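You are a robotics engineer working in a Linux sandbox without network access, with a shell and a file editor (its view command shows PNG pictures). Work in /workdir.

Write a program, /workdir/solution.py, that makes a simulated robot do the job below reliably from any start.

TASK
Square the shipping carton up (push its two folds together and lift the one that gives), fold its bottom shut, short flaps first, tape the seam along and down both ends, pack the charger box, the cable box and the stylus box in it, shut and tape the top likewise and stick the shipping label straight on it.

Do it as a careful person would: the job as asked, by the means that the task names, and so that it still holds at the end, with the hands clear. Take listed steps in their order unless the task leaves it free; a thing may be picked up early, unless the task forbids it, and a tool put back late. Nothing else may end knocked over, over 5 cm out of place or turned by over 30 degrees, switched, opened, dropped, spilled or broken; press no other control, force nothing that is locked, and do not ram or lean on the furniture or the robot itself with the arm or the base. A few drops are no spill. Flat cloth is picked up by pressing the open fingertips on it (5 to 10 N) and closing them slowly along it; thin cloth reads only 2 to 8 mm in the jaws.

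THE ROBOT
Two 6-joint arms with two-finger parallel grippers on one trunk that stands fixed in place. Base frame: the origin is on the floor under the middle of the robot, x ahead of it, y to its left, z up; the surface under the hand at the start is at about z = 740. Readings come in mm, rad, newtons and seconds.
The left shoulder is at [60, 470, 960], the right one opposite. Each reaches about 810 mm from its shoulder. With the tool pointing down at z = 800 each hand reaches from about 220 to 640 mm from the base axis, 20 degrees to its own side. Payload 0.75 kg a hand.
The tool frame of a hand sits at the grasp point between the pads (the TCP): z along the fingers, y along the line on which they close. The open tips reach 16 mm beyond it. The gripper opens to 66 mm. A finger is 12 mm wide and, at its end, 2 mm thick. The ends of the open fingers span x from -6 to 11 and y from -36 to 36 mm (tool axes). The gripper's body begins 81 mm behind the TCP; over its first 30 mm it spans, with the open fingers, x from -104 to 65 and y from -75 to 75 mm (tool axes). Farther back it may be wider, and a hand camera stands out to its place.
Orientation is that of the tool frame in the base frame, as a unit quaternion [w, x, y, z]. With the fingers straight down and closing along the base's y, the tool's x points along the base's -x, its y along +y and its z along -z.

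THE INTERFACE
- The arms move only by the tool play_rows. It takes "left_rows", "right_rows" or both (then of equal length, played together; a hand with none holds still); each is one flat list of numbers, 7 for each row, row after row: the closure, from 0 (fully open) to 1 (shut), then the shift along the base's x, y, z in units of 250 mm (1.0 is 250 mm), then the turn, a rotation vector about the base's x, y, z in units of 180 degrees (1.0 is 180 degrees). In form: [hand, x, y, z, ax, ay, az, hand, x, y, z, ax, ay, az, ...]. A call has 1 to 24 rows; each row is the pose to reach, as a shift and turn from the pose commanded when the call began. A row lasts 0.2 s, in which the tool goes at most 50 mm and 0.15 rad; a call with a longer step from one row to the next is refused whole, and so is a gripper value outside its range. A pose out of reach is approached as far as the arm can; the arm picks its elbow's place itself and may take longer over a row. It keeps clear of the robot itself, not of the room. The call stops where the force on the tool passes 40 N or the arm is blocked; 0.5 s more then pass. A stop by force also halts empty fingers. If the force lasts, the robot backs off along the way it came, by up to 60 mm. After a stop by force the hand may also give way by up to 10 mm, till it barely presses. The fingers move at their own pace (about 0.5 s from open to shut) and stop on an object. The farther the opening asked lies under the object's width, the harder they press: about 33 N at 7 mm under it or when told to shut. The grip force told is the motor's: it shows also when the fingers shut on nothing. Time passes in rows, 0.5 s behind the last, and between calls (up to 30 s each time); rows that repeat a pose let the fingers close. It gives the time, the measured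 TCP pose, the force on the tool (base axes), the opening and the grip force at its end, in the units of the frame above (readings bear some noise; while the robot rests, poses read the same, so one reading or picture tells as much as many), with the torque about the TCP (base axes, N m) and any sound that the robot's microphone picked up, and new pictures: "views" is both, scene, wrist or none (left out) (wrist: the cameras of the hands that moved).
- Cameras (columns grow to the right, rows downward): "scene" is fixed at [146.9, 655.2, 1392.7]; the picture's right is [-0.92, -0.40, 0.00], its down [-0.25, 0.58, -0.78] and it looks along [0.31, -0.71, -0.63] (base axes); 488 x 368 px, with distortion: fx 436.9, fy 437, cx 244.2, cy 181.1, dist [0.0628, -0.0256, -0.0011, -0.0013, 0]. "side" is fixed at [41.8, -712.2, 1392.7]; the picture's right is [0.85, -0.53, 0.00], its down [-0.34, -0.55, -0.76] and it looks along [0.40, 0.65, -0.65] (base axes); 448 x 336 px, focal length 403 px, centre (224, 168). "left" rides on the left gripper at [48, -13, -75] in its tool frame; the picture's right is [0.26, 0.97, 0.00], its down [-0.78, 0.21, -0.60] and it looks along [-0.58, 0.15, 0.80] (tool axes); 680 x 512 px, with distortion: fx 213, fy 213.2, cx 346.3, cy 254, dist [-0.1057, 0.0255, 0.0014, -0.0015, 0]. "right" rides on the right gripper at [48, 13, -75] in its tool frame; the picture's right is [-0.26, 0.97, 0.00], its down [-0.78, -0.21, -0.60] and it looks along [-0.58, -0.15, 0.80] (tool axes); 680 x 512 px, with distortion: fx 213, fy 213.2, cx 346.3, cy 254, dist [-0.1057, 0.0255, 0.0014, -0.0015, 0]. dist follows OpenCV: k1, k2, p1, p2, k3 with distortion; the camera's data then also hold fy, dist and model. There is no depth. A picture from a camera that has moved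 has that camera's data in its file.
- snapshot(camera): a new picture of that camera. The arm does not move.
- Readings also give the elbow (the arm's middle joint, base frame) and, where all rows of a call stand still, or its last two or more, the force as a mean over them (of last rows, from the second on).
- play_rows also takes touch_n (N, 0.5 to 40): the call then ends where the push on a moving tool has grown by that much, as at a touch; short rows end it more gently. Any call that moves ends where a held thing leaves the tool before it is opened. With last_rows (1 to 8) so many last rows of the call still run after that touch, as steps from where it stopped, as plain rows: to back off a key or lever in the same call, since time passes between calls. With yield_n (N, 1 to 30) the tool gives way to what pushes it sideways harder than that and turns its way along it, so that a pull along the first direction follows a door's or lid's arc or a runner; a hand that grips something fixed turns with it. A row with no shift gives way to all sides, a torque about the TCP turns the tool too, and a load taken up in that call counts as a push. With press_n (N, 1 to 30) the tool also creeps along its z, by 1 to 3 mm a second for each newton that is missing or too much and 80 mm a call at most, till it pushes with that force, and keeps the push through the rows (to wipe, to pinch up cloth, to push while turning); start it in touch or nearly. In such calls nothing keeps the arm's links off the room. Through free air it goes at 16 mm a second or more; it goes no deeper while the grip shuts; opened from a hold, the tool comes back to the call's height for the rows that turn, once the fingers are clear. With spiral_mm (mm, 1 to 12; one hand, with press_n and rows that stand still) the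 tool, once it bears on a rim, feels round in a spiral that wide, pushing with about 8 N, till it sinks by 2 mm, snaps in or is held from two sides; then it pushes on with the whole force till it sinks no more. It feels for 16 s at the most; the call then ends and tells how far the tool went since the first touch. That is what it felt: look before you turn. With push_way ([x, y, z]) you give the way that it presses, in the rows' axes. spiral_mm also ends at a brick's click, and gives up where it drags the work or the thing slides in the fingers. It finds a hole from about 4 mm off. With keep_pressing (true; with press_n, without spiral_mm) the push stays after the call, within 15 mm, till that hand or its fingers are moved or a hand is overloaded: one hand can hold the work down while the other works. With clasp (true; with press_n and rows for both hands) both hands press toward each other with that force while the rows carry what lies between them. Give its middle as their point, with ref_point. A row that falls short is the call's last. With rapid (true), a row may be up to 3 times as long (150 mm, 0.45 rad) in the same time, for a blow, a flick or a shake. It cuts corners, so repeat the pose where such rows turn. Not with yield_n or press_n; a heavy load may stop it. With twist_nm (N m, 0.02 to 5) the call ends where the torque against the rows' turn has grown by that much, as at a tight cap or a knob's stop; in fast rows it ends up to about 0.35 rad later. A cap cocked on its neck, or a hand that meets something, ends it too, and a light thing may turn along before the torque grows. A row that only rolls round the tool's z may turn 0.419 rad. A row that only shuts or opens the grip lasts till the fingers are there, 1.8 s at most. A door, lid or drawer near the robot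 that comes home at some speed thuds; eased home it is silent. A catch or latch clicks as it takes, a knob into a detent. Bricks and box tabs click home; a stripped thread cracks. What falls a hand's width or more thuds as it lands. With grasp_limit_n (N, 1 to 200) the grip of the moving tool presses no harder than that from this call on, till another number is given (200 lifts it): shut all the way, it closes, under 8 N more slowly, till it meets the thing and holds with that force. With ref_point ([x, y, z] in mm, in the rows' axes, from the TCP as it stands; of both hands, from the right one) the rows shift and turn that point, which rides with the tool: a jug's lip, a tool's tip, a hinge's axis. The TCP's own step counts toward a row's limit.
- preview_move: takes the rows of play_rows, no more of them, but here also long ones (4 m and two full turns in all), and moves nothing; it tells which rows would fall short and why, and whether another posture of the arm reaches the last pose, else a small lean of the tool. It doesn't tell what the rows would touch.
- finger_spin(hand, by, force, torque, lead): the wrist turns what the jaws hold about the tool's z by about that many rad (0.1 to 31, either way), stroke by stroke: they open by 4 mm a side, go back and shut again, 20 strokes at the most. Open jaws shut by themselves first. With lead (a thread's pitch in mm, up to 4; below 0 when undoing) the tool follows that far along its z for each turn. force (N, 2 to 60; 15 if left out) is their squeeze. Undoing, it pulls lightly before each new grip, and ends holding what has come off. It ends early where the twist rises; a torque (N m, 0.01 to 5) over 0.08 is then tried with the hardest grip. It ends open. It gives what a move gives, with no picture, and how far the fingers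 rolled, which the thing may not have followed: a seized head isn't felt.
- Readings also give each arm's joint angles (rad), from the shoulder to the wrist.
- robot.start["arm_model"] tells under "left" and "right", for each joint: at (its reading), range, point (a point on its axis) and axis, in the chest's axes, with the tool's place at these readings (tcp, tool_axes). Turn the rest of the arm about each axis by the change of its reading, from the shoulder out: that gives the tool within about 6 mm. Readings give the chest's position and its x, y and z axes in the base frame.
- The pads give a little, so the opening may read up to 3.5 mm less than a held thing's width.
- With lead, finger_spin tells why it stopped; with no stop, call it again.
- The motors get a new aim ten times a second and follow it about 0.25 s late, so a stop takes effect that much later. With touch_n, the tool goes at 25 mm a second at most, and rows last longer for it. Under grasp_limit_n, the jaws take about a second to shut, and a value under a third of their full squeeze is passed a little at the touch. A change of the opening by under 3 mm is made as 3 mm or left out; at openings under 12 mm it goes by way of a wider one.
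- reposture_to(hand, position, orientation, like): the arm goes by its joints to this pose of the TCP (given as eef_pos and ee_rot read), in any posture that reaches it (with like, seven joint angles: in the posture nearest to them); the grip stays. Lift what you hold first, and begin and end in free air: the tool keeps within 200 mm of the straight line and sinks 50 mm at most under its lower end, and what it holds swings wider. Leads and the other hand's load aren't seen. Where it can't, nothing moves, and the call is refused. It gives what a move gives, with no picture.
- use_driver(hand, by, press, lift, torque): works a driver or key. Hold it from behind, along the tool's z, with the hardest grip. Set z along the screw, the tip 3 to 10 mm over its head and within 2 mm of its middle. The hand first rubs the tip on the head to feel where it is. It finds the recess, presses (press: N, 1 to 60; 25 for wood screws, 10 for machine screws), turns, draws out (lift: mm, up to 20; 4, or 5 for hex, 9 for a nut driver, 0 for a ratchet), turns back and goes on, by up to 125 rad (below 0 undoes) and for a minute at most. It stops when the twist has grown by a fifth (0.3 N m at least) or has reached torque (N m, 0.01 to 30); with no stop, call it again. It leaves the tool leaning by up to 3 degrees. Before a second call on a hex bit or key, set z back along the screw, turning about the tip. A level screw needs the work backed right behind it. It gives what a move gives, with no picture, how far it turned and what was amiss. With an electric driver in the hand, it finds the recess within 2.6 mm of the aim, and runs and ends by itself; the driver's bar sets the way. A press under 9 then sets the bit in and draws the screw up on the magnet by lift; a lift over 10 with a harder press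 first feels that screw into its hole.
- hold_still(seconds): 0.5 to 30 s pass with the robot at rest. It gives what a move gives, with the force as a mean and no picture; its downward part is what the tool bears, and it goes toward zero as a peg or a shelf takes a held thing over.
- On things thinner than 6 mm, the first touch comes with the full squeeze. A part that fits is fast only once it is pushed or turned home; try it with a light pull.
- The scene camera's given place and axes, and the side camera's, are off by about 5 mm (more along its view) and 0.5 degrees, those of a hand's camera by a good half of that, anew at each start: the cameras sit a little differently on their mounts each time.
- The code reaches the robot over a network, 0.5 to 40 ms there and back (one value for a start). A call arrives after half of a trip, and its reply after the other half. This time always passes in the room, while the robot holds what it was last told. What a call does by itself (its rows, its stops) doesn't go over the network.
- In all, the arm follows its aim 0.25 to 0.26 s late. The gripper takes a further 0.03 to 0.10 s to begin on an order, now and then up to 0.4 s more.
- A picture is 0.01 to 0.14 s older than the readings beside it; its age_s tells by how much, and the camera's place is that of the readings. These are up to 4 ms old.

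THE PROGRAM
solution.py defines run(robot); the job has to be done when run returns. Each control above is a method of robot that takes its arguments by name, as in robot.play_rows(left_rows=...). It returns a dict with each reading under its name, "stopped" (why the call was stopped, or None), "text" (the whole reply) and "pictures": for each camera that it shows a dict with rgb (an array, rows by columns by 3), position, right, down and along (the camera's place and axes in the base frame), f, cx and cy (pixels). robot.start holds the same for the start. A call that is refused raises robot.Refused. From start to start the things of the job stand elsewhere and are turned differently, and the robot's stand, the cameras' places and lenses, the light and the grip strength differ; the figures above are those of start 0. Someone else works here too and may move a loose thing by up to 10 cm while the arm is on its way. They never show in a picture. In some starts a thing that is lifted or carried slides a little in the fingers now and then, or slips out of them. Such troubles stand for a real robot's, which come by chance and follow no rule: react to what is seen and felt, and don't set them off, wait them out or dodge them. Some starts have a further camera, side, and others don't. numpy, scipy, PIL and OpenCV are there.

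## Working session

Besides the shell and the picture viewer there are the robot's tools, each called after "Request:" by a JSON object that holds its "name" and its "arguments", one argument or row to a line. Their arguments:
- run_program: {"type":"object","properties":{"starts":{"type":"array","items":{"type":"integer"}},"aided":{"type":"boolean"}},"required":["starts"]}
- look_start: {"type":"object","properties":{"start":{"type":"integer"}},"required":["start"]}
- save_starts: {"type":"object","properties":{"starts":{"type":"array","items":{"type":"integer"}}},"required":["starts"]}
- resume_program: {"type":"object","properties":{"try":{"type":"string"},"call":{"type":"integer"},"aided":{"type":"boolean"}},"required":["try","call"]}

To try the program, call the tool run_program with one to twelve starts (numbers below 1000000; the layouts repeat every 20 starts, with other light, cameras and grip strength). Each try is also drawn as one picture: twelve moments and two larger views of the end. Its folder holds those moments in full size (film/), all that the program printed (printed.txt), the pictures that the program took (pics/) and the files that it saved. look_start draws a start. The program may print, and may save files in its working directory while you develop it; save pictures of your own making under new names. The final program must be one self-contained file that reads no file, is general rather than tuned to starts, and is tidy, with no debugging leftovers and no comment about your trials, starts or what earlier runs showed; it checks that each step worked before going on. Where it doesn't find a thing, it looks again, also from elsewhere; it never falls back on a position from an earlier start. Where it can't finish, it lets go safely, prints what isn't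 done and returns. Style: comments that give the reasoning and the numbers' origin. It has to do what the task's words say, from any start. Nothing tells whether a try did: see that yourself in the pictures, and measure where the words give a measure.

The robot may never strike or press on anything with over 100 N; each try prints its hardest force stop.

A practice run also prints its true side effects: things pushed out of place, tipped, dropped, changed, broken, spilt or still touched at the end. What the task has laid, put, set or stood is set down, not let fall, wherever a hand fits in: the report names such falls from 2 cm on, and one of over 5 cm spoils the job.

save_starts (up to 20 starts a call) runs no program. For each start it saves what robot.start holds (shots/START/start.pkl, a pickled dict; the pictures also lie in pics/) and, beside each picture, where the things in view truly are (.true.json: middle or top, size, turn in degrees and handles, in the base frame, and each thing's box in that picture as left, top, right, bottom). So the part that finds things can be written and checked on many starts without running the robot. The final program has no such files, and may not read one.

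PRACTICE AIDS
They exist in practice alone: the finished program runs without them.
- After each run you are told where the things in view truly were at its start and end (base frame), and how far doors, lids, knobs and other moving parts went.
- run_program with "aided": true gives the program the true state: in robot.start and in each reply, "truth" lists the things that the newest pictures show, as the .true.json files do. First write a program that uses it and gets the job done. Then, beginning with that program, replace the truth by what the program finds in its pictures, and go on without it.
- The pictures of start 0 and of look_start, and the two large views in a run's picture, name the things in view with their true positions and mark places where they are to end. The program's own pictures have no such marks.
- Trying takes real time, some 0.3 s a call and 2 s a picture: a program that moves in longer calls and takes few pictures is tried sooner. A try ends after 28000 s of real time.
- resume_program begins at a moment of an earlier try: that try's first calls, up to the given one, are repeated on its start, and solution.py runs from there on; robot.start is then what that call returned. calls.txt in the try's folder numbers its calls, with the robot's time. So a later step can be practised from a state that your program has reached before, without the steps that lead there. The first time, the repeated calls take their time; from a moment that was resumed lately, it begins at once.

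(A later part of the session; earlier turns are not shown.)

Request:
{"name": "run_program", "arguments": {
  "starts": [102,122,109,112,125,113,114],
  "aided": true
}}

```text
start 102: the program ran to its end; ended at 518 s after 272 calls; force stops 0; side effects: none; picture: runs/107_start102/film.png
truly, at the start (base frame, mm): shipping carton middle [378.0, -210.0, 742.0], turned -86.0 degrees; charger box middle [513.0, -29.0, 758.0], turned -168.0 degrees; shipping carton inside top [333.0, -214.0, 818.0], turned -86.0 degrees; cable box middle [337.0, 87.0, 752.0], turned 107.0 degrees; stylus box middle [270.0, 75.0, 751.0], turned -88.0 degrees; shipping label middle [485.0, 95.0, 815.0], turned -90.0 degrees; shipping carton back top flap middle [478.0, -353.0, 751.0], turned to 0.0 degrees (shut 90.0, open 0.0); shipping carton right top flap middle [476.0, -389.0, 744.0], turned to -0.0 degrees (shut 90.0, open 0.0); shipping carton back wall middle [389.0, -360.0, 751.0], turned to 178.0 degrees (shut 90.0, open 0.0); shipping carton right wall middle [392.0, -395.0, 744.0], turned to 2.0 degrees (shut 90.0, open 0.0); shipping carton front top flap middle [467.0, -204.0, 742.0], turned to 0.0 degrees (shut 90.0, open 0.0); label feeder middle [511.0, 95.0, 777.0], turned -90.0 degrees; shipping carton back bottom flap middle [300.0, -366.0, 751.0], turned to 0.0 degrees (shut 90.0, open 0.0); shipping carton left top flap middle [460.0, -169.0, 748.0], turned to 0.0 degrees (shut 90.0, open 0.0); shipping carton right bottom flap middle [307.0, -401.0, 744.0], turned to -0.0 degrees (shut 90.0, open 0.0); shipping carton left wall middle [375.0, -175.0, 748.0], turned to 2.0 degrees (shut 90.0, open 0.0)
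truly, at the end (base frame, mm): shipping carton middle [304.0, -212.0, 866.0], turned -80.0 degrees; charger box middle [315.0, 342.0, 758.0], turned 0.0 degrees; shipping carton inside top [379.0, -199.0, 911.0], turned -80.0 degrees; cable box middle [314.0, 262.0, 752.0], turned 180.0 degrees; stylus box middle [314.0, 184.0, 751.0], turned 0.0 degrees; shipping label middle [485.0, 95.0, 815.0], turned -90.0 degrees; shipping carton right bottom flap middle [400.0, -321.0, 951.0], turned to -0.0 degrees (shut 90.0, open 0.0); shipping carton left bottom flap middle [361.0, -101.0, 951.0], turned to 0.0 degrees (shut 90.0, open 0.0); shipping carton right wall middle [400.0, -321.0, 866.0], turned to 80.5 degrees (shut 90.0, open 0.0); shipping carton front bottom flap middle [304.0, -212.0, 955.0], turned to 0.3 degrees (shut 90.0, open 0.0); shipping carton back bottom flap middle [458.0, -209.0, 955.0], turned to -0.4 degrees (shut 90.0, open 0.0); shipping carton left wall middle [361.0, -101.0, 866.0], turned to 80.5 degrees (shut 90.0, open 0.0); shipping carton back wall middle [457.0, -209.0, 866.0], turned to 99.5 degrees (shut 90.0, open 0.0); shipping carton right top flap middle [400.0, -321.0, 782.0], turned to -0.0 degrees (shut 90.0, open 0.0); red tape gun middle [399.0, -586.0, 769.0], turned 10.0 degrees; shipping carton left top flap middle [361.0, -101.0, 782.0], turned to 0.0 degrees (shut 90.0, open 0.0)
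truly, parts that move: shipping carton back top flap turns from 90 (shut) to 0 (open) degrees: 0 at the start, 0 to 0.6 on the way, 0.6 at the end; shipping carton right top flap turns from 90 (shut) to 0 (open) degrees: -0 at the start, -0 to -0 on the way, -0 at the end; shipping carton back wall turns from 90 (shut) to 0 (open) degrees: 178 at the start, 45 to 178 on the way, 99.5 at the end; shipping carton right wall turns from 90 (shut) to 0 (open) degrees: 2 at the start, 2 to 135 on the way, 80.5 at the end; shipping carton front top flap turns from 90 (shut) to 0 (open) degrees: 0 at the start, 0 to 0 on the way, 0 at the end; shipping carton back bottom flap turns from 90 (shut) to 0 (open) degrees: 0 at the start, -1.8 to 2 on the way, -0.4 at the end; shipping carton left top flap turns from 90 (shut) to 0 (open) degrees: 0 at the start, 0 to 0 on the way, 0 at the end; shipping carton right bottom flap turns from 90 (shut) to 0 (open) degrees: -0 at the start, -0 to -0 on the way, -0 at the end

start 122: the program ran to its end; ended at 414 s after 208 calls; force stops 0; side effects: none; picture: runs/107_start122/film.png
truly, at the start (base frame, mm): shipping carton middle [378.0, -210.0, 742.0], turned -86.0 degrees; charger box middle [513.0, -29.0, 758.0], turned -168.0 degrees; shipping carton inside top [333.0, -214.0, 818.0], turned -86.0 degrees; cable box middle [337.0, 87.0, 752.0], turned 107.0 degrees; stylus box middle [270.0, 75.0, 751.0], turned -88.0 degrees; shipping label middle [485.0, 95.0, 815.0], turned -90.0 degrees; shipping carton back top flap middle [478.0, -353.0, 751.0], turned to 0.0 degrees (shut 90.0, open 0.0); shipping carton back wall middle [389.0, -360.0, 751.0], turned to 178.0 degrees (shut 90.0, open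 0.0); shipping carton front top flap middle [467.0, -204.0, 742.0], turned to 0.0 degrees (shut 90.0, open 0.0); label feeder middle [511.0, 95.0, 777.0], turned -90.0 degrees; shipping carton back bottom flap middle [300.0, -366.0, 751.0], turned to 0.0 degrees (shut 90.0, open 0.0); shipping carton left top flap middle [460.0, -169.0, 748.0], turned to 0.0 degrees (shut 90.0, open 0.0); leaflet middle [724.0, -250.0, 873.0], turned -90.0 degrees; shipping carton left wall middle [375.0, -175.0, 748.0], turned to 2.0 degrees (shut 90.0, open 0.0); red tape gun middle [399.0, -586.0, 769.0], turned 10.0 degrees; shipping carton front bottom flap middle [289.0, -217.0, 742.0], turned to 0.0 degrees (shut 90.0, open 0.0)
truly, at the end (base frame, mm): shipping carton middle [279.0, -222.0, 866.0], turned -77.0 degrees; charger box middle [317.0, 342.0, 758.0], turned 0.0 degrees; shipping carton inside top [354.0, -204.0, 911.0], turned -77.0 degrees; cable box middle [315.0, 261.0, 752.0], turned 180.0 degrees; stylus box middle [315.0, 181.0, 751.0], turned 0.0 degrees; shipping label middle [485.0, 95.0, 815.0], turned -90.0 degrees; shipping carton right bottom flap middle [381.0, -326.0, 951.0], turned to -0.0 degrees (shut 90.0, open 0.0); shipping carton left bottom flap middle [331.0, -108.0, 951.0], turned to 0.0 degrees (shut 90.0, open 0.0); shipping carton right wall middle [381.0, -326.0, 866.0], turned to 80.0 degrees (shut 90.0, open 0.0); shipping carton back bottom flap middle [433.0, -212.0, 955.0], turned to -1.1 degrees (shut 90.0, open 0.0); shipping carton front bottom flap middle [279.0, -222.0, 955.0], turned to 0.2 degrees (shut 90.0, open 0.0); shipping carton left wall middle [331.0, -108.0, 866.0], turned to 80.0 degrees (shut 90.0, open 0.0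); shipping carton back wall middle [433.0, -213.0, 866.0], turned to 100.0 degrees (shut 90.0, open 0.0); shipping carton right top flap middle [381.0, -326.0, 782.0], turned to 0.0 degrees (shut 90.0, open 0.0); red tape gun middle [399.0, -586.0, 769.0], turned 10.0 degrees; label feeder middle [511.0, 95.0, 777.0], turned -90.0 degrees
truly, parts that move: shipping carton back top flap turns from 90 (shut) to 0 (open) degrees: 0 at the start, 0 to 4.8 on the way, 1.3 at the end; shipping carton back wall turns from 90 (shut) to 0 (open) degrees: 178 at the start, 45 to 178 on the way, 100 at the end; shipping carton front top flap turns from 90 (shut) to 0 (open) degrees: 0 at the start, 0 to 0 on the way, 0 at the end; shipping carton back bottom flap turns from 90 (shut) to 0 (open) degrees: 0 at the start, -1.8 to 8.9 on the way, -1.1 at the end; shipping carton left top flap turns from 90 (shut) to 0 (open) degrees: 0 at the start, 0 to 0 on the way, -0 at the end; shipping carton left wall turns from 90 (shut) to 0 (open) degrees: 2 at the start, 2 to 135 on the way, 80 at the end; shipping carton front bottom flap turns from 90 (shut) to 0 (open) degrees: 0 at the start, 0 to 0.2 on the way, 0.2 at the end; shipping carton left bottom flap turns from 90 (shut) to 0 (open) degrees: 0 at the start, 0 to 0 on the way, 0 at the end

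start 109: the program ran to its end; ended at 629 s after 393 calls; force stops 0; side effects: none; picture: runs/107_start109/film.png
truly, at the start (base frame, mm): charger box middle [281.0, -63.0, 758.0], turned -86.0 degrees; shipping carton inside top [299.0, -235.0, 818.0], turned -96.0 degrees; cable box middle [536.0, -109.0, 752.0], turned -172.0 degrees; stylus box middle [287.0, 109.0, 751.0], turned 143.0 degrees; shipping label middle [423.0, 35.0, 815.0], turned -84.0 degrees; shipping carton back top flap middle [417.0, -397.0, 751.0], turned to 0.0 degrees (shut 90.0, open 0.0); shipping carton back wall middle [329.0, -388.0, 751.0], turned to 178.0 degrees (shut 90.0, open 0.0); yellow screen tablet middle [583.0, 795.0, 771.0], turned -90.0 degrees; shipping carton back bottom flap middle [241.0, -379.0, 751.0], turned to 0.0 degrees (shut 90.0, open 0.0); leaflet middle [635.0, -385.0, 873.0], turned -94.0 degrees; shipping carton front top flap middle [432.0, -248.0, 742.0], turned to 0.0 degrees (shut 90.0, open 0.0); shipping carton left top flap middle [432.0, -212.0, 748.0], turned to 0.0 degrees (shut 90.0, open 0.0); shipping carton left wall middle [347.0, -204.0, 748.0], turned to 2.0 degrees (shut 90.0, open 0.0); shipping carton front bottom flap middle [255.0, -230.0, 742.0], turned to 0.0 degrees (shut 90.0, open 0.0); shipping carton left bottom flap middle [263.0, -196.0, 748.0], turned to 0.0 degrees (shut 90.0, open 0.0); red tape gun middle [330.0, -639.0, 769.0], turned 11.0 degrees
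truly, at the end (base frame, mm): shipping carton middle [354.0, -310.0, 742.0], turned -89.0 degrees; charger box middle [296.0, 265.0, 758.0], turned 1.0 degrees; shipping carton inside top [310.0, -311.0, 818.0], turned -89.0 degrees; cable box middle [337.0, 185.0, 752.0], turned 0.0 degrees; stylus box middle [287.0, 109.0, 751.0], turned 143.0 degrees; shipping label middle [423.0, 35.0, 815.0], turned -84.0 degrees; shipping carton back wall middle [357.0, -460.0, 751.0], turned to 178.0 degrees (shut 90.0, open 0.0); shipping carton back bottom flap middle [268.0, -462.0, 751.0], turned to 0.0 degrees (shut 90.0, open 0.0); shipping carton front bottom flap middle [265.0, -312.0, 742.0], turned to 0.0 degrees (shut 90.0, open 0.0); shipping carton left bottom flap middle [269.0, -277.0, 748.0], turned to 0.0 degrees (shut 90.0, open 0.0); shipping carton left wall middle [354.0, -275.0, 748.0], turned to 2.0 degrees (shut 90.0, open 0.0); shipping carton back top flap middle [445.0, -459.0, 751.0], turned to 0.0 degrees (shut 90.0, open 0.0); shipping carton front top flap middle [443.0, -309.0, 742.0], turned to 0.0 degrees (shut 90.0, open 0.0); shipping carton left top flap middle [439.0, -274.0, 748.0], turned to 0.0 degrees (shut 90.0, open 0.0); leaflet middle [635.0, -385.0, 873.0], turned -94.0 degrees; red tape gun middle [330.0, -640.0, 769.0], turned 10.0 degrees
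truly, parts that move: shipping carton back top flap turns from 90 (shut) to 0 (open) degrees: 0 at the start, 0 to 0 on the way, 0 at the end; shipping carton back wall turns from 90 (shut) to 0 (open) degrees: 178 at the start, 178 to 178 on the way, 178 at the end; shipping carton back bottom flap turns from 90 (shut) to 0 (open) degrees: 0 at the start, 0 to 0 on the way, 0 at the end; shipping carton front top flap turns from 90 (shut) to 0 (open) degrees: 0 at the start, 0 to 0 on the way, 0 at the end; shipping carton left top flap turns from 90 (shut) to 0 (open) degrees: 0 at the start, 0 to 0 on the way, 0 at the end; shipping carton left wall turns from 90 (shut) to 0 (open) degrees: 2 at the start, 2 to 2 on the way, 2 at the end; shipping carton front bottom flap turns from 90 (shut) to 0 (open) degrees: 0 at the start, 0 to 0 on the way, 0 at the end; shipping carton left bottom flap turns from 90 (shut) to 0 (open) degrees: 0 at the start, 0 to 0 on the way, 0 at the end
GAVE UP at squaring the carton

start 112: the program ran to its end; ended at 490 s after 292 calls; force stops 0; side effects: none; picture: runs/107_start112/film.png
truly, at the start (base frame, mm): charger box middle [434.0, -39.0, 758.0], turned -106.0 degrees; shipping carton inside top [411.0, -250.0, 818.0], turned -100.0 degrees; cable box middle [408.0, 142.0, 752.0], turned 101.0 degrees; stylus box middle [320.0, 25.0, 751.0], turned -88.0 degrees; shipping label middle [535.0, 45.0, 815.0], turned -90.0 degrees; shipping carton back bottom flap middle [340.0, -390.0, 751.0], turned to 0.0 degrees (shut 90.0, open 0.0); shipping carton back wall middle [428.0, -406.0, 751.0], turned to 178.0 degrees (shut 90.0, open 0.0); shipping carton right bottom flap middle [338.0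, -425.0, 744.0], turned to -0.0 degrees (shut 90.0, open 0.0); shipping carton front bottom flap middle [367.0, -242.0, 742.0], turned to 0.0 degrees (shut 90.0, open 0.0); shipping carton right wall middle [421.0, -441.0, 744.0], turned to 2.0 degrees (shut 90.0, open 0.0); shipping carton left bottom flap middle [377.0, -209.0, 748.0], turned to 0.0 degrees (shut 90.0, open 0.0); shipping carton left wall middle [461.0, -224.0, 748.0], turned to 2.0 degrees (shut 90.0, open 0.0); shipping carton back top flap middle [515.0, -422.0, 751.0], turned to 0.0 degrees (shut 90.0, open 0.0); shipping carton right top flap middle [505.0, -455.0, 744.0], turned to -0.0 degrees (shut 90.0, open 0.0); shipping carton front top flap middle [542.0, -274.0, 742.0], turned to 0.0 degrees (shut 90.0, open 0.0); shipping carton left top flap middle [544.0, -239.0, 748.0], turned to 0.0 degrees (shut 90.0, open 0.0)
truly, at the end (base frame, mm): shipping carton middle [311.0, -216.0, 866.0], turned -80.0 degrees; charger box middle [288.0, 183.0, 758.0], turned 178.0 degrees; shipping carton inside top [386.0, -202.0, 911.0], turned -80.0 degrees; cable box middle [408.0, 142.0, 752.0], turned 101.0 degrees; stylus box middle [352.0, 265.0, 751.0], turned 1.0 degrees; shipping label middle [535.0, 45.0, 815.0], turned -90.0 degrees; shipping carton right bottom flap middle [407.0, -322.0, 951.0], turned to 0.0 degrees (shut 90.0, open 0.0); shipping carton left bottom flap middle [368.0, -101.0, 951.0], turned to 0.1 degrees (shut 90.0, open 0.0); shipping carton right wall middle [408.0, -321.0, 866.0], turned to 82.6 degrees (shut 90.0, open 0.0); shipping carton left wall middle [368.0, -101.0, 866.0], turned to 82.6 degrees (shut 90.0, open 0.0); shipping carton front bottom flap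 middle [311.0, -216.0, 955.0], turned to 0.1 degrees (shut 90.0, open 0.0); shipping carton back bottom flap middle [465.0, -207.0, 955.0], turned to -0.5 degrees (shut 90.0, open 0.0); shipping carton back wall middle [464.0, -207.0, 866.0], turned to 97.4 degrees (shut 90.0, open 0.0); shipping carton right top flap middle [407.0, -321.0, 782.0], turned to 0.0 degrees (shut 90.0, open 0.0); shipping carton left top flap middle [368.0, -102.0, 782.0], turned to 0.2 degrees (shut 90.0, open 0.0); label feeder middle [561.0, 45.0, 777.0], turned -90.0 degrees
truly, parts that move: shipping carton back bottom flap turns from 90 (shut) to 0 (open) degrees: 0 at the start, -1.9 to 0.1 on the way, -0.5 at the end; shipping carton back wall turns from 90 (shut) to 0 (open) degrees: 178 at the start, 45 to 178 on the way, 97.4 at the end; shipping carton right bottom flap turns from 90 (shut) to 0 (open) degrees: -0 at the start, -0.1 to -0 on the way, 0 at the end; shipping carton front bottom flap turns from 90 (shut) to 0 (open) degrees: 0 at the start, 0 to 0.1 on the way, 0.1 at the end; shipping carton right wall turns from 90 (shut) to 0 (open) degrees: 2 at the start, 2 to 135 on the way, 82.6 at the end; shipping carton left bottom flap turns from 90 (shut) to 0 (open) degrees: 0 at the start, 0 to 0.1 on the way, 0.1 at the end; shipping carton left wall turns from 90 (shut) to 0 (open) degrees: 2 at the start, 2 to 135 on the way, 82.6 at the end; shipping carton back top flap turns from 90 (shut) to 0 (open) degrees: 0 at the start, 0 to 0.2 on the way, 0.2 at the end

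start 125: the program ran to its end; ended at 360 s after 185 calls; force stops 0; side effects: none; picture: runs/107_start125/film.png
truly, at the start (base frame, mm): shipping carton middle [434.0, -181.0, 742.0], turned -67.0 degrees; charger box middle [431.0, 33.0, 758.0], turned 176.0 degrees; shipping carton inside top [393.0, -198.0, 818.0], turned -67.0 degrees; cable box middle [444.0, 169.0, 752.0], turned 11.0 degrees; stylus box middle [314.0, 58.0, 751.0], turned -107.0 degrees; shipping label middle [597.0, 64.0, 815.0], turned -62.0 degrees; shipping carton left bottom flap middle [342.0, -181.0, 748.0], turned to 0.0 degrees (shut 90.0, open 0.0); shipping carton front bottom flap middle [352.0, -215.0, 742.0], turned to 0.0 degrees (shut 90.0, open 0.0); shipping carton left wall middle [420.0, -148.0, 748.0], turned to 2.0 degrees (shut 90.0, open 0.0); shipping carton back bottom flap middle [410.0, -353.0, 751.0], turned to 0.0 degrees (shut 90.0, open 0.0); shipping carton left top flap middle [499.0, -115.0, 748.0], turned to 0.0 degrees (shut 90.0, open 0.0); shipping carton front top flap middle [516.0, -146.0, 742.0], turned to 0.0 degrees (shut 90.0, open 0.0); shipping carton back wall middle [492.0, -319.0, 751.0], turned to 178.0 degrees (shut 90.0, open 0.0); shipping carton right bottom flap middle [427.0, -384.0, 744.0], turned to -0.0 degrees (shut 90.0, open 0.0); shipping carton right wall middle [506.0, -351.0, 744.0], turned to 2.0 degrees (shut 90.0, open 0.0); shipping carton back top flap middle [574.0, -284.0, 751.0], turned to 0.0 degrees (shut 90.0, open 0.0)
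truly, at the end (base frame, mm): shipping carton middle [312.0, -200.0, 866.0], turned -79.0 degrees; charger box middle [355.0, 346.0, 758.0], turned -179.0 degrees; shipping carton inside top [387.0, -185.0, 911.0], turned -79.0 degrees; cable box middle [444.0, 169.0, 752.0], turned 11.0 degrees; stylus box middle [361.0, 268.0, 751.0], turned 1.0 degrees; shipping label middle [597.0, 64.0, 815.0], turned -62.0 degrees; shipping carton left bottom flap middle [368.0, -92.0, 951.0], turned to 0.0 degrees (shut 90.0, open 0.0); shipping carton right bottom flap middle [409.0, -312.0, 951.0], turned to -0.0 degrees (shut 90.0, open 0.0); shipping carton left wall middle [368.0, -92.0, 866.0], turned to 77.3 degrees (shut 90.0, open 0.0); shipping carton right wall middle [409.0, -312.0, 866.0], turned to 77.3 degrees (shut 90.0, open 0.0); shipping carton front bottom flap middle [312.0, -200.0, 955.0], turned to 0.0 degrees (shut 90.0, open 0.0); shipping carton back bottom flap middle [466.0, -204.0, 955.0], turned to -0.5 degrees (shut 90.0, open 0.0); shipping carton back wall middle [465.0, -204.0, 866.0], turned to 102.7 degrees (shut 90.0, open 0.0); shipping carton left top flap middle [368.0, -92.0, 782.0], turned to 0.0 degrees (shut 90.0, open 0.0); shipping carton right top flap middle [409.0, -312.0, 782.0], turned to -0.0 degrees (shut 90.0, open 0.0); red tape gun middle [422.0, -557.0, 769.0], turned 7.0 degrees
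truly, parts that move: shipping carton left bottom flap turns from 90 (shut) to 0 (open) degrees: 0 at the start, 0 to 0 on the way, 0 at the end; shipping carton front bottom flap turns from 90 (shut) to 0 (open) degrees: 0 at the start, 0 to 0 on the way, 0 at the end; shipping carton left wall turns from 90 (shut) to 0 (open) degrees: 2 at the start, 2 to 135 on the way, 77.3 at the end; shipping carton back bottom flap turns from 90 (shut) to 0 (open) degrees: 0 at the start, -1.9 to 0 on the way, -0.5 at the end; shipping carton left top flap turns from 90 (shut) to 0 (open) degrees: 0 at the start, 0 to 0 on the way, 0 at the end; shipping carton front top flap turns from 90 (shut) to 0 (open) degrees: 0 at the start, 0 to 0 on the way, 0 at the end; shipping carton back wall turns from 90 (shut) to 0 (open) degrees: 178 at the start, 45 to 178 on the way, 102.7 at the end; shipping carton right bottom flap turns from 90 (shut) to 0 (open) degrees: -0 at the start, -0 to -0 on the way, -0 at the end

start 113: the program ran to its end; ended at 338 s after 180 calls; force stops 0; side effects: none; picture: runs/107_start113/film.png
truly, at the start (base frame, mm): shipping carton middle [425.0, -175.0, 742.0], turned -90.0 degrees; charger box middle [427.0, 10.0, 758.0], turned 13.0 degrees; shipping carton inside top [380.0, -175.0, 818.0], turned -90.0 degrees; cable box middle [434.0, 150.0, 752.0], turned 140.0 degrees; stylus box middle [329.0, 128.0, 751.0], turned 106.0 degrees; shipping label middle [535.0, 95.0, 815.0], turned -90.0 degrees; shipping carton front bottom flap middle [336.0, -175.0, 742.0], turned to 0.0 degrees (shut 90.0, open 0.0); shipping carton left bottom flap middle [340.0, -140.0, 748.0], turned to 0.0 degrees (shut 90.0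, open 0.0); shipping carton back bottom flap middle [336.0, -325.0, 751.0], turned to 0.0 degrees (shut 90.0, open 0.0); shipping carton left wall middle [425.0, -140.0, 748.0], turned to 2.0 degrees (shut 90.0, open 0.0); shipping carton back wall middle [425.0, -325.0, 751.0], turned to 178.0 degrees (shut 90.0, open 0.0); shipping carton right bottom flap middle [340.0, -360.0, 744.0], turned to -0.0 degrees (shut 90.0, open 0.0); shipping carton right wall middle [425.0, -360.0, 744.0], turned to 2.0 degrees (shut 90.0, open 0.0); shipping carton left top flap middle [510.0, -140.0, 748.0], turned to 0.0 degrees (shut 90.0, open 0.0); shipping carton front top flap middle [514.0, -175.0, 742.0], turned to 0.0 degrees (shut 90.0, open 0.0); shipping carton back top flap middle [514.0, -325.0, 751.0], turned to 0.0 degrees (shut 90.0, open 0.0)
truly, at the end (base frame, mm): shipping carton middle [308.0, -203.0, 866.0], turned -80.0 degrees; charger box middle [359.0, 341.0, 758.0], turned 1.0 degrees; shipping carton inside top [384.0, -190.0, 911.0], turned -80.0 degrees; cable box middle [434.0, 150.0, 752.0], turned 140.0 degrees; stylus box middle [364.0, 263.0, 751.0], turned -180.0 degrees; shipping label middle [535.0, 95.0, 815.0], turned -90.0 degrees; shipping carton right bottom flap middle [403.0, -316.0, 951.0], turned to -0.0 degrees (shut 90.0, open 0.0); shipping carton left bottom flap middle [367.0, -95.0, 951.0], turned to 0.0 degrees (shut 90.0, open 0.0); shipping carton right wall middle [403.0, -316.0, 866.0], turned to 77.8 degrees (shut 90.0, open 0.0); shipping carton back bottom flap middle [462.0, -208.0, 955.0], turned to 0.1 degrees (shut 90.0, open 0.0); shipping carton front bottom flap middle [308.0, -203.0, 955.0], turned to 0.2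 degrees (shut 90.0, open 0.0); shipping carton left wall middle [367.0, -95.0, 866.0], turned to 77.8 degrees (shut 90.0, open 0.0); shipping carton back wall middle [462.0, -208.0, 866.0], turned to 102.2 degrees (shut 90.0, open 0.0); shipping carton right top flap middle [403.0, -316.0, 782.0], turned to -0.0 degrees (shut 90.0, open 0.0); red tape gun middle [449.0, -586.0, 769.0], turned 10.0 degrees; shipping carton left top flap middle [367.0, -95.0, 782.0], turned to 0.0 degrees (shut 90.0, open 0.0)
truly, parts that move: shipping carton front bottom flap turns from 90 (shut) to 0 (open) degrees: 0 at the start, 0 to 0.2 on the way, 0.2 at the end; shipping carton left bottom flap turns from 90 (shut) to 0 (open) degrees: 0 at the start, 0 to 0 on the way, 0 at the end; shipping carton back bottom flap turns from 90 (shut) to 0 (open) degrees: 0 at the start, -1.8 to 0.1 on the way, 0.1 at the end; shipping carton left wall turns from 90 (shut) to 0 (open) degrees: 2 at the start, 2 to 134.5 on the way, 77.8 at the end; shipping carton back wall turns from 90 (shut) to 0 (open) degrees: 178 at the start, 45.5 to 178 on the way, 102.2 at the end; shipping carton right bottom flap turns from 90 (shut) to 0 (open) degrees: -0 at the start, -0 to -0 on the way, -0 at the end; shipping carton right wall turns from 90 (shut) to 0 (open) degrees: 2 at the start, 2 to 134.5 on the way, 77.8 at the end; shipping carton left top flap turns from 90 (shut) to 0 (open) degrees: 0 at the start, 0 to 0 on the way, 0 at the end

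start 114: the program ran to its end; ended at 328 s after 169 calls; force stops 0; side effects: none; picture: runs/107_start114/film.png
truly, at the start (base frame, mm): shipping carton middle [424.0, -91.0, 742.0], turned -92.0 degrees; charger box middle [356.0, 84.0, 758.0], turned 37.0 degrees; shipping carton inside top [380.0, -89.0, 818.0], turned -92.0 degrees; cable box middle [357.0, 255.0, 752.0], turned 98.0 degrees; stylus box middle [258.0, 123.0, 751.0], turned -97.0 degrees; shipping label middle [526.0, 179.0, 815.0], turned -107.0 degrees; label feeder middle [551.0, 172.0, 777.0], turned -107.0 degrees; shipping carton front bottom flap middle [335.0, -88.0, 742.0], turned to 0.0 degrees (shut 90.0, open 0.0); shipping carton left bottom flap middle [341.0, -53.0, 748.0], turned to 0.0 degrees (shut 90.0, open 0.0); shipping carton back bottom flap middle [330.0, -238.0, 751.0], turned to 0.0 degrees (shut 90.0, open 0.0); shipping carton left wall middle [426.0, -56.0, 748.0], turned to 2.0 degrees (shut 90.0, open 0.0); shipping carton back wall middle [419.0, -241.0, 751.0], turned to 178.0 degrees (shut 90.0, open 0.0); shipping carton left top flap middle [510.0, -59.0, 748.0], turned to 0.0 degrees (shut 90.0, open 0.0); shipping carton front top flap middle [513.0, -94.0, 742.0], turned to 0.0 degrees (shut 90.0, open 0.0); shipping carton back top flap middle [508.0, -244.0, 751.0], turned to 0.0 degrees (shut 90.0, open 0.0); leaflet middle [704.0, -155.0, 873.0], turned -108.0 degrees
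truly, at the end (base frame, mm): shipping carton middle [296.0, -204.0, 866.0], turned -79.0 degrees; charger box middle [258.0, 279.0, 758.0], turned 44.0 degrees; shipping carton inside top [372.0, -189.0, 911.0], turned -79.0 degrees; cable box middle [357.0, 255.0, 752.0], turned 98.0 degrees; stylus box middle [258.0, 123.0, 751.0], turned -97.0 degrees; shipping label middle [526.0, 179.0, 815.0], turned -107.0 degrees; shipping carton right bottom flap middle [394.0, -318.0, 951.0], turned to -0.1 degrees (shut 90.0, open 0.0); shipping carton left bottom flap middle [352.0, -98.0, 951.0], turned to 0.0 degrees (shut 90.0, open 0.0); shipping carton right wall middle [394.0, -318.0, 866.0], turned to 75.2 degrees (shut 90.0, open 0.0); shipping carton back bottom flap middle [450.0, -212.0, 955.0], turned to -0.5 degrees (shut 90.0, open 0.0); shipping carton left wall middle [352.0, -98.0, 866.0], turned to 75.2 degrees (shut 90.0, open 0.0); shipping carton front bottom flap middle [296.0, -204.0, 955.0], turned to 0.2 degrees (shut 90.0, open 0.0); red tape gun middle [381.0, -495.0, 769.0], turned 9.0 degrees; shipping carton back wall middle [450.0, -212.0, 866.0], turned to 104.8 degrees (shut 90.0, open 0.0); shipping carton right top flap middle [394.0, -318.0, 782.0], turned to -0.1 degrees (shut 90.0, open 0.0); shipping carton left top flap middle [352.0, -98.0, 782.0], turned to 0.0 degrees (shut 90.0, open 0.0)
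truly, parts that move: shipping carton front bottom flap turns from 90 (shut) to 0 (open) degrees: 0 at the start, 0 to 0.2 on the way, 0.2 at the end; shipping carton left bottom flap turns from 90 (shut) to 0 (open) degrees: 0 at the start, 0 to 0 on the way, 0 at the end; shipping carton back bottom flap turns from 90 (shut) to 0 (open) degrees: 0 at the start, -1.7 to 4.8 on the way, -0.5 at the end; shipping carton left wall turns from 90 (shut) to 0 (open) degrees: 2 at the start, 2 to 134.8 on the way, 75.2 at the end; shipping carton back wall turns from 90 (shut) to 0 (open) degrees: 178 at the start, 45.2 to 178 on the way, 104.8 at the end; shipping carton left top flap turns from 90 (shut) to 0 (open) degrees: 0 at the start, 0 to 0 on the way, 0 at the end; shipping carton front top flap turns from 90 (shut) to 0 (open) degrees: 0 at the start, 0 to 0 on the way, 0 at the end; shipping carton back top flap turns from 90 (shut) to 0 (open) degrees: 0 at the start, 0 to 2.8 on the way, 1.9 at the end
```

```bash
cd /workdir && grep -v "^   approach" runs/107_start109/out.txt | cut -c1-200 | head -120; for s in 102 122 112 125 113 114; do echo "== $s"; grep -E "Trouble|^site|   flat|pushed|lifted" runs/107_start$s/out.txt | cut -c1-170; done
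```

```text
== 0 finding the things
   fixed scene [ 0.4 -1.6 -0.  -0.1 -0.2 -0.4]
   fixed side [-0.   0.2  0.   0.4 -0.3 -0.7]
   label share 0.69
   gun share 0.77
#62 seek_gun err -8 -3 -1.0
   stylus box share 0.56
   cable box share 0.79
   charger box share 0.83
#62 survey front 180 left 342 err -2 -5 -0.2 | err -8 -3 -1.0 | err 2 -7 -0.5 | err -7 0 -0.3 | err 0 6 -1.4 | err 4 0 -1.3
   cpu 18 t 147 saved at 62
== 1 squaring the carton
site [ 385. -212.] flat [ 333.8 -318. ] -6.236354657663783 place [ 360. -390.] 0.0 -5.067651194923934
   carry left charger box (10, -1) 0 merits 14 14 [300. 260.]
   charger box share 0.91
#65 sight_box err 3 0 -1.4 (80, 52, 36)
   charger box share 0.91
#67 sight_box err 2 1 -1.5 (80, 52, 36)
   carry right cable box (-10, 1) 0 merits 14 13 [260.   0.]
   cable box share 0.91
#82 sight_box err 2 4 -0.6 (96, 45, 24)
   cable box share 0.91
#84 sight_box err 2 4 -0.6 (96, 45, 24)
   carry left cable box (0, -1) 0 merits 15 13 [340. 180.]
   cable box share 0.91
#98 sight_box err 2 -3 0.2 (96, 45, 24)
   cable box share 0.91
#103 sight_box err 2 -2 0.2 (96, 45, 24)
   flat share 0.93
#118 sight_flat err -2 -3 -0.3
   flat [ 334.1 -316.6] -6.3
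  #122 SLID shipping carton [344.0, -239.0, 742.0] -96.0 -> [328.0, -239.0, 742.0] -90.0 since 121
   flat share 0.91
#127 sight_flat err -2 -3 -0.3
   flat [ 325.9 -317.4] -0.3
Trouble with squaring the carton: the left hand has no room.
#128 TROUBLE Failed('the left hand has no room') work_at:2703 square:2656 open_up:1833 approach:466
#128  l[ 313  369 1121] e[0 0 3] F[ 7 -3  3] w0 r[ 229 -318 1055] e[-1 -2 -3] F[6 6 1] w66 C [ 328 -239  742] y-90 t0 wall 2,2? b:0,0?,0,0 t:0,0?,0,0
   carton share 0.70
#139 sight_carton [ 326. -318.  747.] y-1 err [-2 -4  1  0  0 -1] skew -87 (-88) [ 0 -2  1  6] ([0 0 0 0])
site [ 385. -212.] flat [ 326.3 -317.9] -0.501800758512053 place [ 360. -390.] 0.0 -5.067651194923934
   flat share 0.94
#146 sight_flat err -2 -3 -0.4
   flat [ 326. -317.] -0.4
  #153 SLID shipping carton [328.0, -239.0, 742.0] -90.0 -> [364.0, -305.0, 742.0] -89.0 since 152
   flat share 0.91
#160 sight_flat err -4 -4 -0.9
   flat [ 361.4 -388.7] 0.1
   flat share 0.91
#174 sight_flat err -3 -4 -0.9
   flat [ 362.  -388.6] 0.1
   flat share 0.91
#189 sight_flat err -3 -3 -0.9
   flat [ 362.1 -388.5] 0.1
   flat share 0.91
#208 sight_flat err -3 -4 -0.8
   flat [ 362.2 -388.6] 0.2
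   flat share 0.91
#226 sight_flat err -3 -4 -0.8
   flat [ 362.1 -388.6] 0.2
   flat share 0.92
#240 sight_flat err -3 -4 -0.8
   flat [ 362.3 -388.7] 0.2
   flat share 0.92
#255 sight_flat err -4 -4 -0.9
   flat [ 362.5 -388.7] 0.1
   flat share 0.92
#269 sight_flat err -3 -4 -0.8
   flat [ 363.1 -388.7] 0.2
   flat share 0.92
#284 sight_flat err -4 -4 -0.8
   flat [ 361.9 -388.9] 0.2
Trouble with squaring the carton: the flat carton did not come to its place.
#293 TROUBLE Failed('the flat carton did not come to its place') work_at:2703 square:2653 make_room:2638
#293  l[ 310  372 1118] e[-3  3  1] F[0 0 0] w14 r[ 363 -397  837] e[ 1  2 -2] F[-1  0 -8] w66 C [ 364 -310  742] y-89 t0 wall 2,2? b:0,0?,0,0 t:0,0?,0,0
site [ 385. -212.] flat [ 360. -390.] 0.2276193781309129 place [ 350. -390.] 0.22761937813091285 -4.176204773958148
   flat share 0.91
#304 sight_flat err -3 -4 -0.6
   flat [ 362.7 -389. ] 0.4
   flat share 0.92
#319 sight_flat err -3 -4 -0.8
   flat [ 352.4 -389.1] 0.2
Trouble with squaring the carton: the left hand has no room.
#320 TROUBLE Failed('the left hand has no room') work_at:2703 square:2656 open_up:1833 approach:466
#320  l[ 311  372 1118] e[-2  3  1] F[-2  1 -3] w0 r[ 333 -390 1072] e[1 0 0] F[ 3  1 -6] w66 C [ 354 -310  742] y-89 t0 wall 2,2? b:0,0?,0,0 t:0,0?,0,0
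   carton share 0.71
#330 sight_carton [ 352. -390.  747.] y0 err [-3 -4  1  0  0 -1] skew -87 (-88) [ 0 -1  8  6] ([0 0 0 0])
site [ 385. -212.] flat [ 352.1 -389.7] 0.09767612117354904 place [ 360. -390.] 0.09767612117354904 -4.926708018595366
   flat share 0.92
#336 sight_flat err -3 -4 -0.8
   flat [ 352.1 -389. ] 0.2
Trouble with squaring the carton: the left hand has no room.
#337 TROUBLE Failed('the left hand has no room') work_at:2703 square:2656 open_up:1833 approach:466
#337  l[ 313  371 1116] e[ 0  2 -1] F[ 8 -4  5] w0 r[ 336 -396 1071] e[ 0 -1 -1] F[9 2 5] w66 C [ 354 -310  742] y-89 t0 wall 2,2? b:0,0?,0,0 t:0,0?,0,0
   carton share 0.74
#347 sight_carton [ 352. -390.  747.] y0 err [-4 -4  1  0  0 -1] skew -87 (-88) [ 0 -1  8  6] ([0 0 0 0])
site [ 385. -212.] flat [ 351.8 -389.7] 0.13634811936343905 place [ 360. -390.] 0.13634811936343905 -4.867044093548607
   flat share 0.93
#353 sight_flat err -3 -4 -0.8
   flat [ 352.3 -388.9] 0.2
Trouble with squaring the carton: the left hand has no room.
#354 TROUBLE Failed('the left hand has no room') work_at:2703 square:2656 open_up:1833 approach:466
#354  l[ 312  371 1115] e[-1  2 -2] F[ 4 -3  2] w0 r[ 335 -396 1071] e[ 0  0 -1] F[10  1  5] w66 C [ 354 -310  742] y-89 t0 wall 2,2? b:0,0?,0,0 t:0,0?,0,0
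   carton share 0.75
#364 sight_carton [ 352. -390.  747.] y0 err [-3 -4  1  0  0 -1] skew -87 (-88) [0 0 8 6] ([0 0 0 0])
site [ 385. -212.] flat [ 352.  -389.8] 0.11936794640609473 place [ 360. -390.] 0.11936794640609473 -4.893501723085422
   flat share 0.93
#370 sight_flat err -3 -4 -0.8
   flat [ 352.2 -388.9] 0.2
Trouble with squaring the carton: the left hand has no room.
#371 TROUBLE Failed('the left hand has no room') work_at:2703 square:2656 open_up:1833 approach:466
#371  l[ 313  371 1115] e[ 0  2 -2] F[ 5 -4  2] w0 r[ 335 -396 1072] e[ 0 -1  0] F[10  2  6] w66 C [ 354 -310  742] y-89 t0 wall 2,2? b:0,0?,0,0 t:0,0?,0,0
   carton share 0.75
#381 sight_carton [ 352. -390.  747.] y0 err [-4 -4  1  0  0 -1] skew -87 (-88) [ 0 -1  8  5] ([0 0 0 0])
site [ 385. -212.] flat [ 351.9 -389.8] 0.1334713068855476 place [ 360. -390.] 0.13347130688554762 -4.871554955005125
   flat share 0.92
#387 sight_flat err -3 -4 -0.8
   flat [ 352.3 -389. ] 0.2
Trouble with squaring the carton: the left hand has no room.
#388 TROUBLE Failed('the left hand has no room') work_at:2703 square:2656 open_up:1833 approach:466
== 102
site [ 385. -212.] flat [ 387.9 -285.5] 4.080447304299138 place [ 350. -270.] 4.080447304299138 4.014506959904054
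   flat share 0.93
   flat [ 388.1 -284.5] 4.1
   flat share 0.93
   flat [ 361.7 -274. ] 0.4
   pushed [   7.  -191.1   12.2] up 0.0 apart 369.8 inward 12
   lifted [   4.8 -178.8   66.6] apart 363.0 inward 5
== 122
site [ 385. -212.] flat [ 387.7 -286.4] 4.021012499340884 place [ 350. -270.] 4.021012499340884 4.290109135688425
   flat share 0.91
   flat [ 387.7 -285.3] 4.0
   flat share 0.92
   flat [ 359.6 -273.7] 0.1
   pushed [   5.1 -188.4   12.9] up 0.0 apart 370.4 inward 17
   lifted [   3.7 -174.6   66.4] apart 362.5 inward 10
== 112
site [ 385. -212.] flat [ 439.4 -335.9] -10.569860604584779 place [ 410. -330.] 0.0 2.7235749696811133
   flat share 0.84
   flat [ 439.7 -335.5] -10.5
   flat share 0.82
   flat [ 426.6 -335.4] -0.7
   pushed [  -5.1 -186.8    4.5] up 0.0 apart 371.1 inward 22
   lifted [  -6.4 -182.6   56.3] apart 371.8 inward 20
   pushed [   0.9 -143.4   21. ] up 2.0 apart 326.9 inward 42
   pushed [   2.4 -180.9   10.6] up -2.0 apart 371.6 inward 27
   lifted [  -0.2 -155.6   62.7] apart 343.3 inward 20
   pushed [   0.  -145.    22.4] up 4.0 apart 327.4 inward 42
   pushed [   2.3 -182.6   11.2] up -4.0 apart 371.7 inward 27
   lifted [   1.5 -157.7   66.3] apart 344.8 inward 20
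   pushed [   1.1 -144.4   18.7] up 1.0 apart 325.3 inward 42
   pushed [   2.1 -145.8   24.5] up 6.0 apart 328.6 inward 42
Trouble with squaring the carton: the fold does not give.
site [ 385. -212.] flat [ 429.1 -341.5] -0.6164743995853291 place [ 410. -330.] -0.6164743995853291 4.2749163231010385
   flat share 0.84
   flat [ 428.7 -342.2] -0.4
   flat share 0.83
   flat [ 410.2 -328.6] -0.4
   pushed [   4.3 -181.4   15.2] up 0.0 apart 372.6 inward 27
   lifted [   2.7 -167.1   67.8] apart 365.6 inward 20
== 125
site [ 385. -212.] flat [ 462.5 -257.2] 21.913308924529076 place [ 440. -210.] 10.0 6.247939726662423
   flat share 0.83
   flat [ 462.9 -257.1] 22.0
   flat share 0.84
   flat [ 463.8 -240.4] 1.4
   flat share 0.81
   flat [ 455.5 -229.8] 12.1
   flat share 0.82
   flat [ 447.  -216.5] 11.1
   pushed [   3.2 -188.3   14.9] up 0.0 apart 369.0 inward 27
   lifted [   3.7 -173.9   69.7] apart 361.0 inward 20
== 113
site [ 385. -212.] flat [ 425.4 -250.8] -0.09005638610086758 place [ 410. -270.] -0.09005638610086758 6.264594457799191
   flat share 0.86
   flat [ 425.3 -250.6] -0.1
   flat share 0.86
   flat [ 413.8 -265.6] 0.9
   pushed [   8.8 -181.2   16.7] up 0.0 apart 369.4 inward 27
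   lifted [   7.5 -166.5   69.7] apart 362.4 inward 20
== 114
site [ 385. -212.] flat [ 421.3 -164.2] -2.0787994018975358 place [ 360. -170.] -2.0787994018975358 4.464792792179118
   flat share 0.86
   flat [ 421.4 -164.2] -2.0
   flat share 0.87
   flat [ 373.  -170.7] -6.9
   pushed [   5.9 -183.8    7.6] up 0.0 apart 372.5 inward 17
   lifted [   6.2 -178.    60.3] apart 372.7 inward 15
   pushed [   4.8 -184.1   11.2] up 2.0 apart 372.3 inward 17
   lifted [   1.7 -173.2   62.6] apart 366.9 inward 10
```

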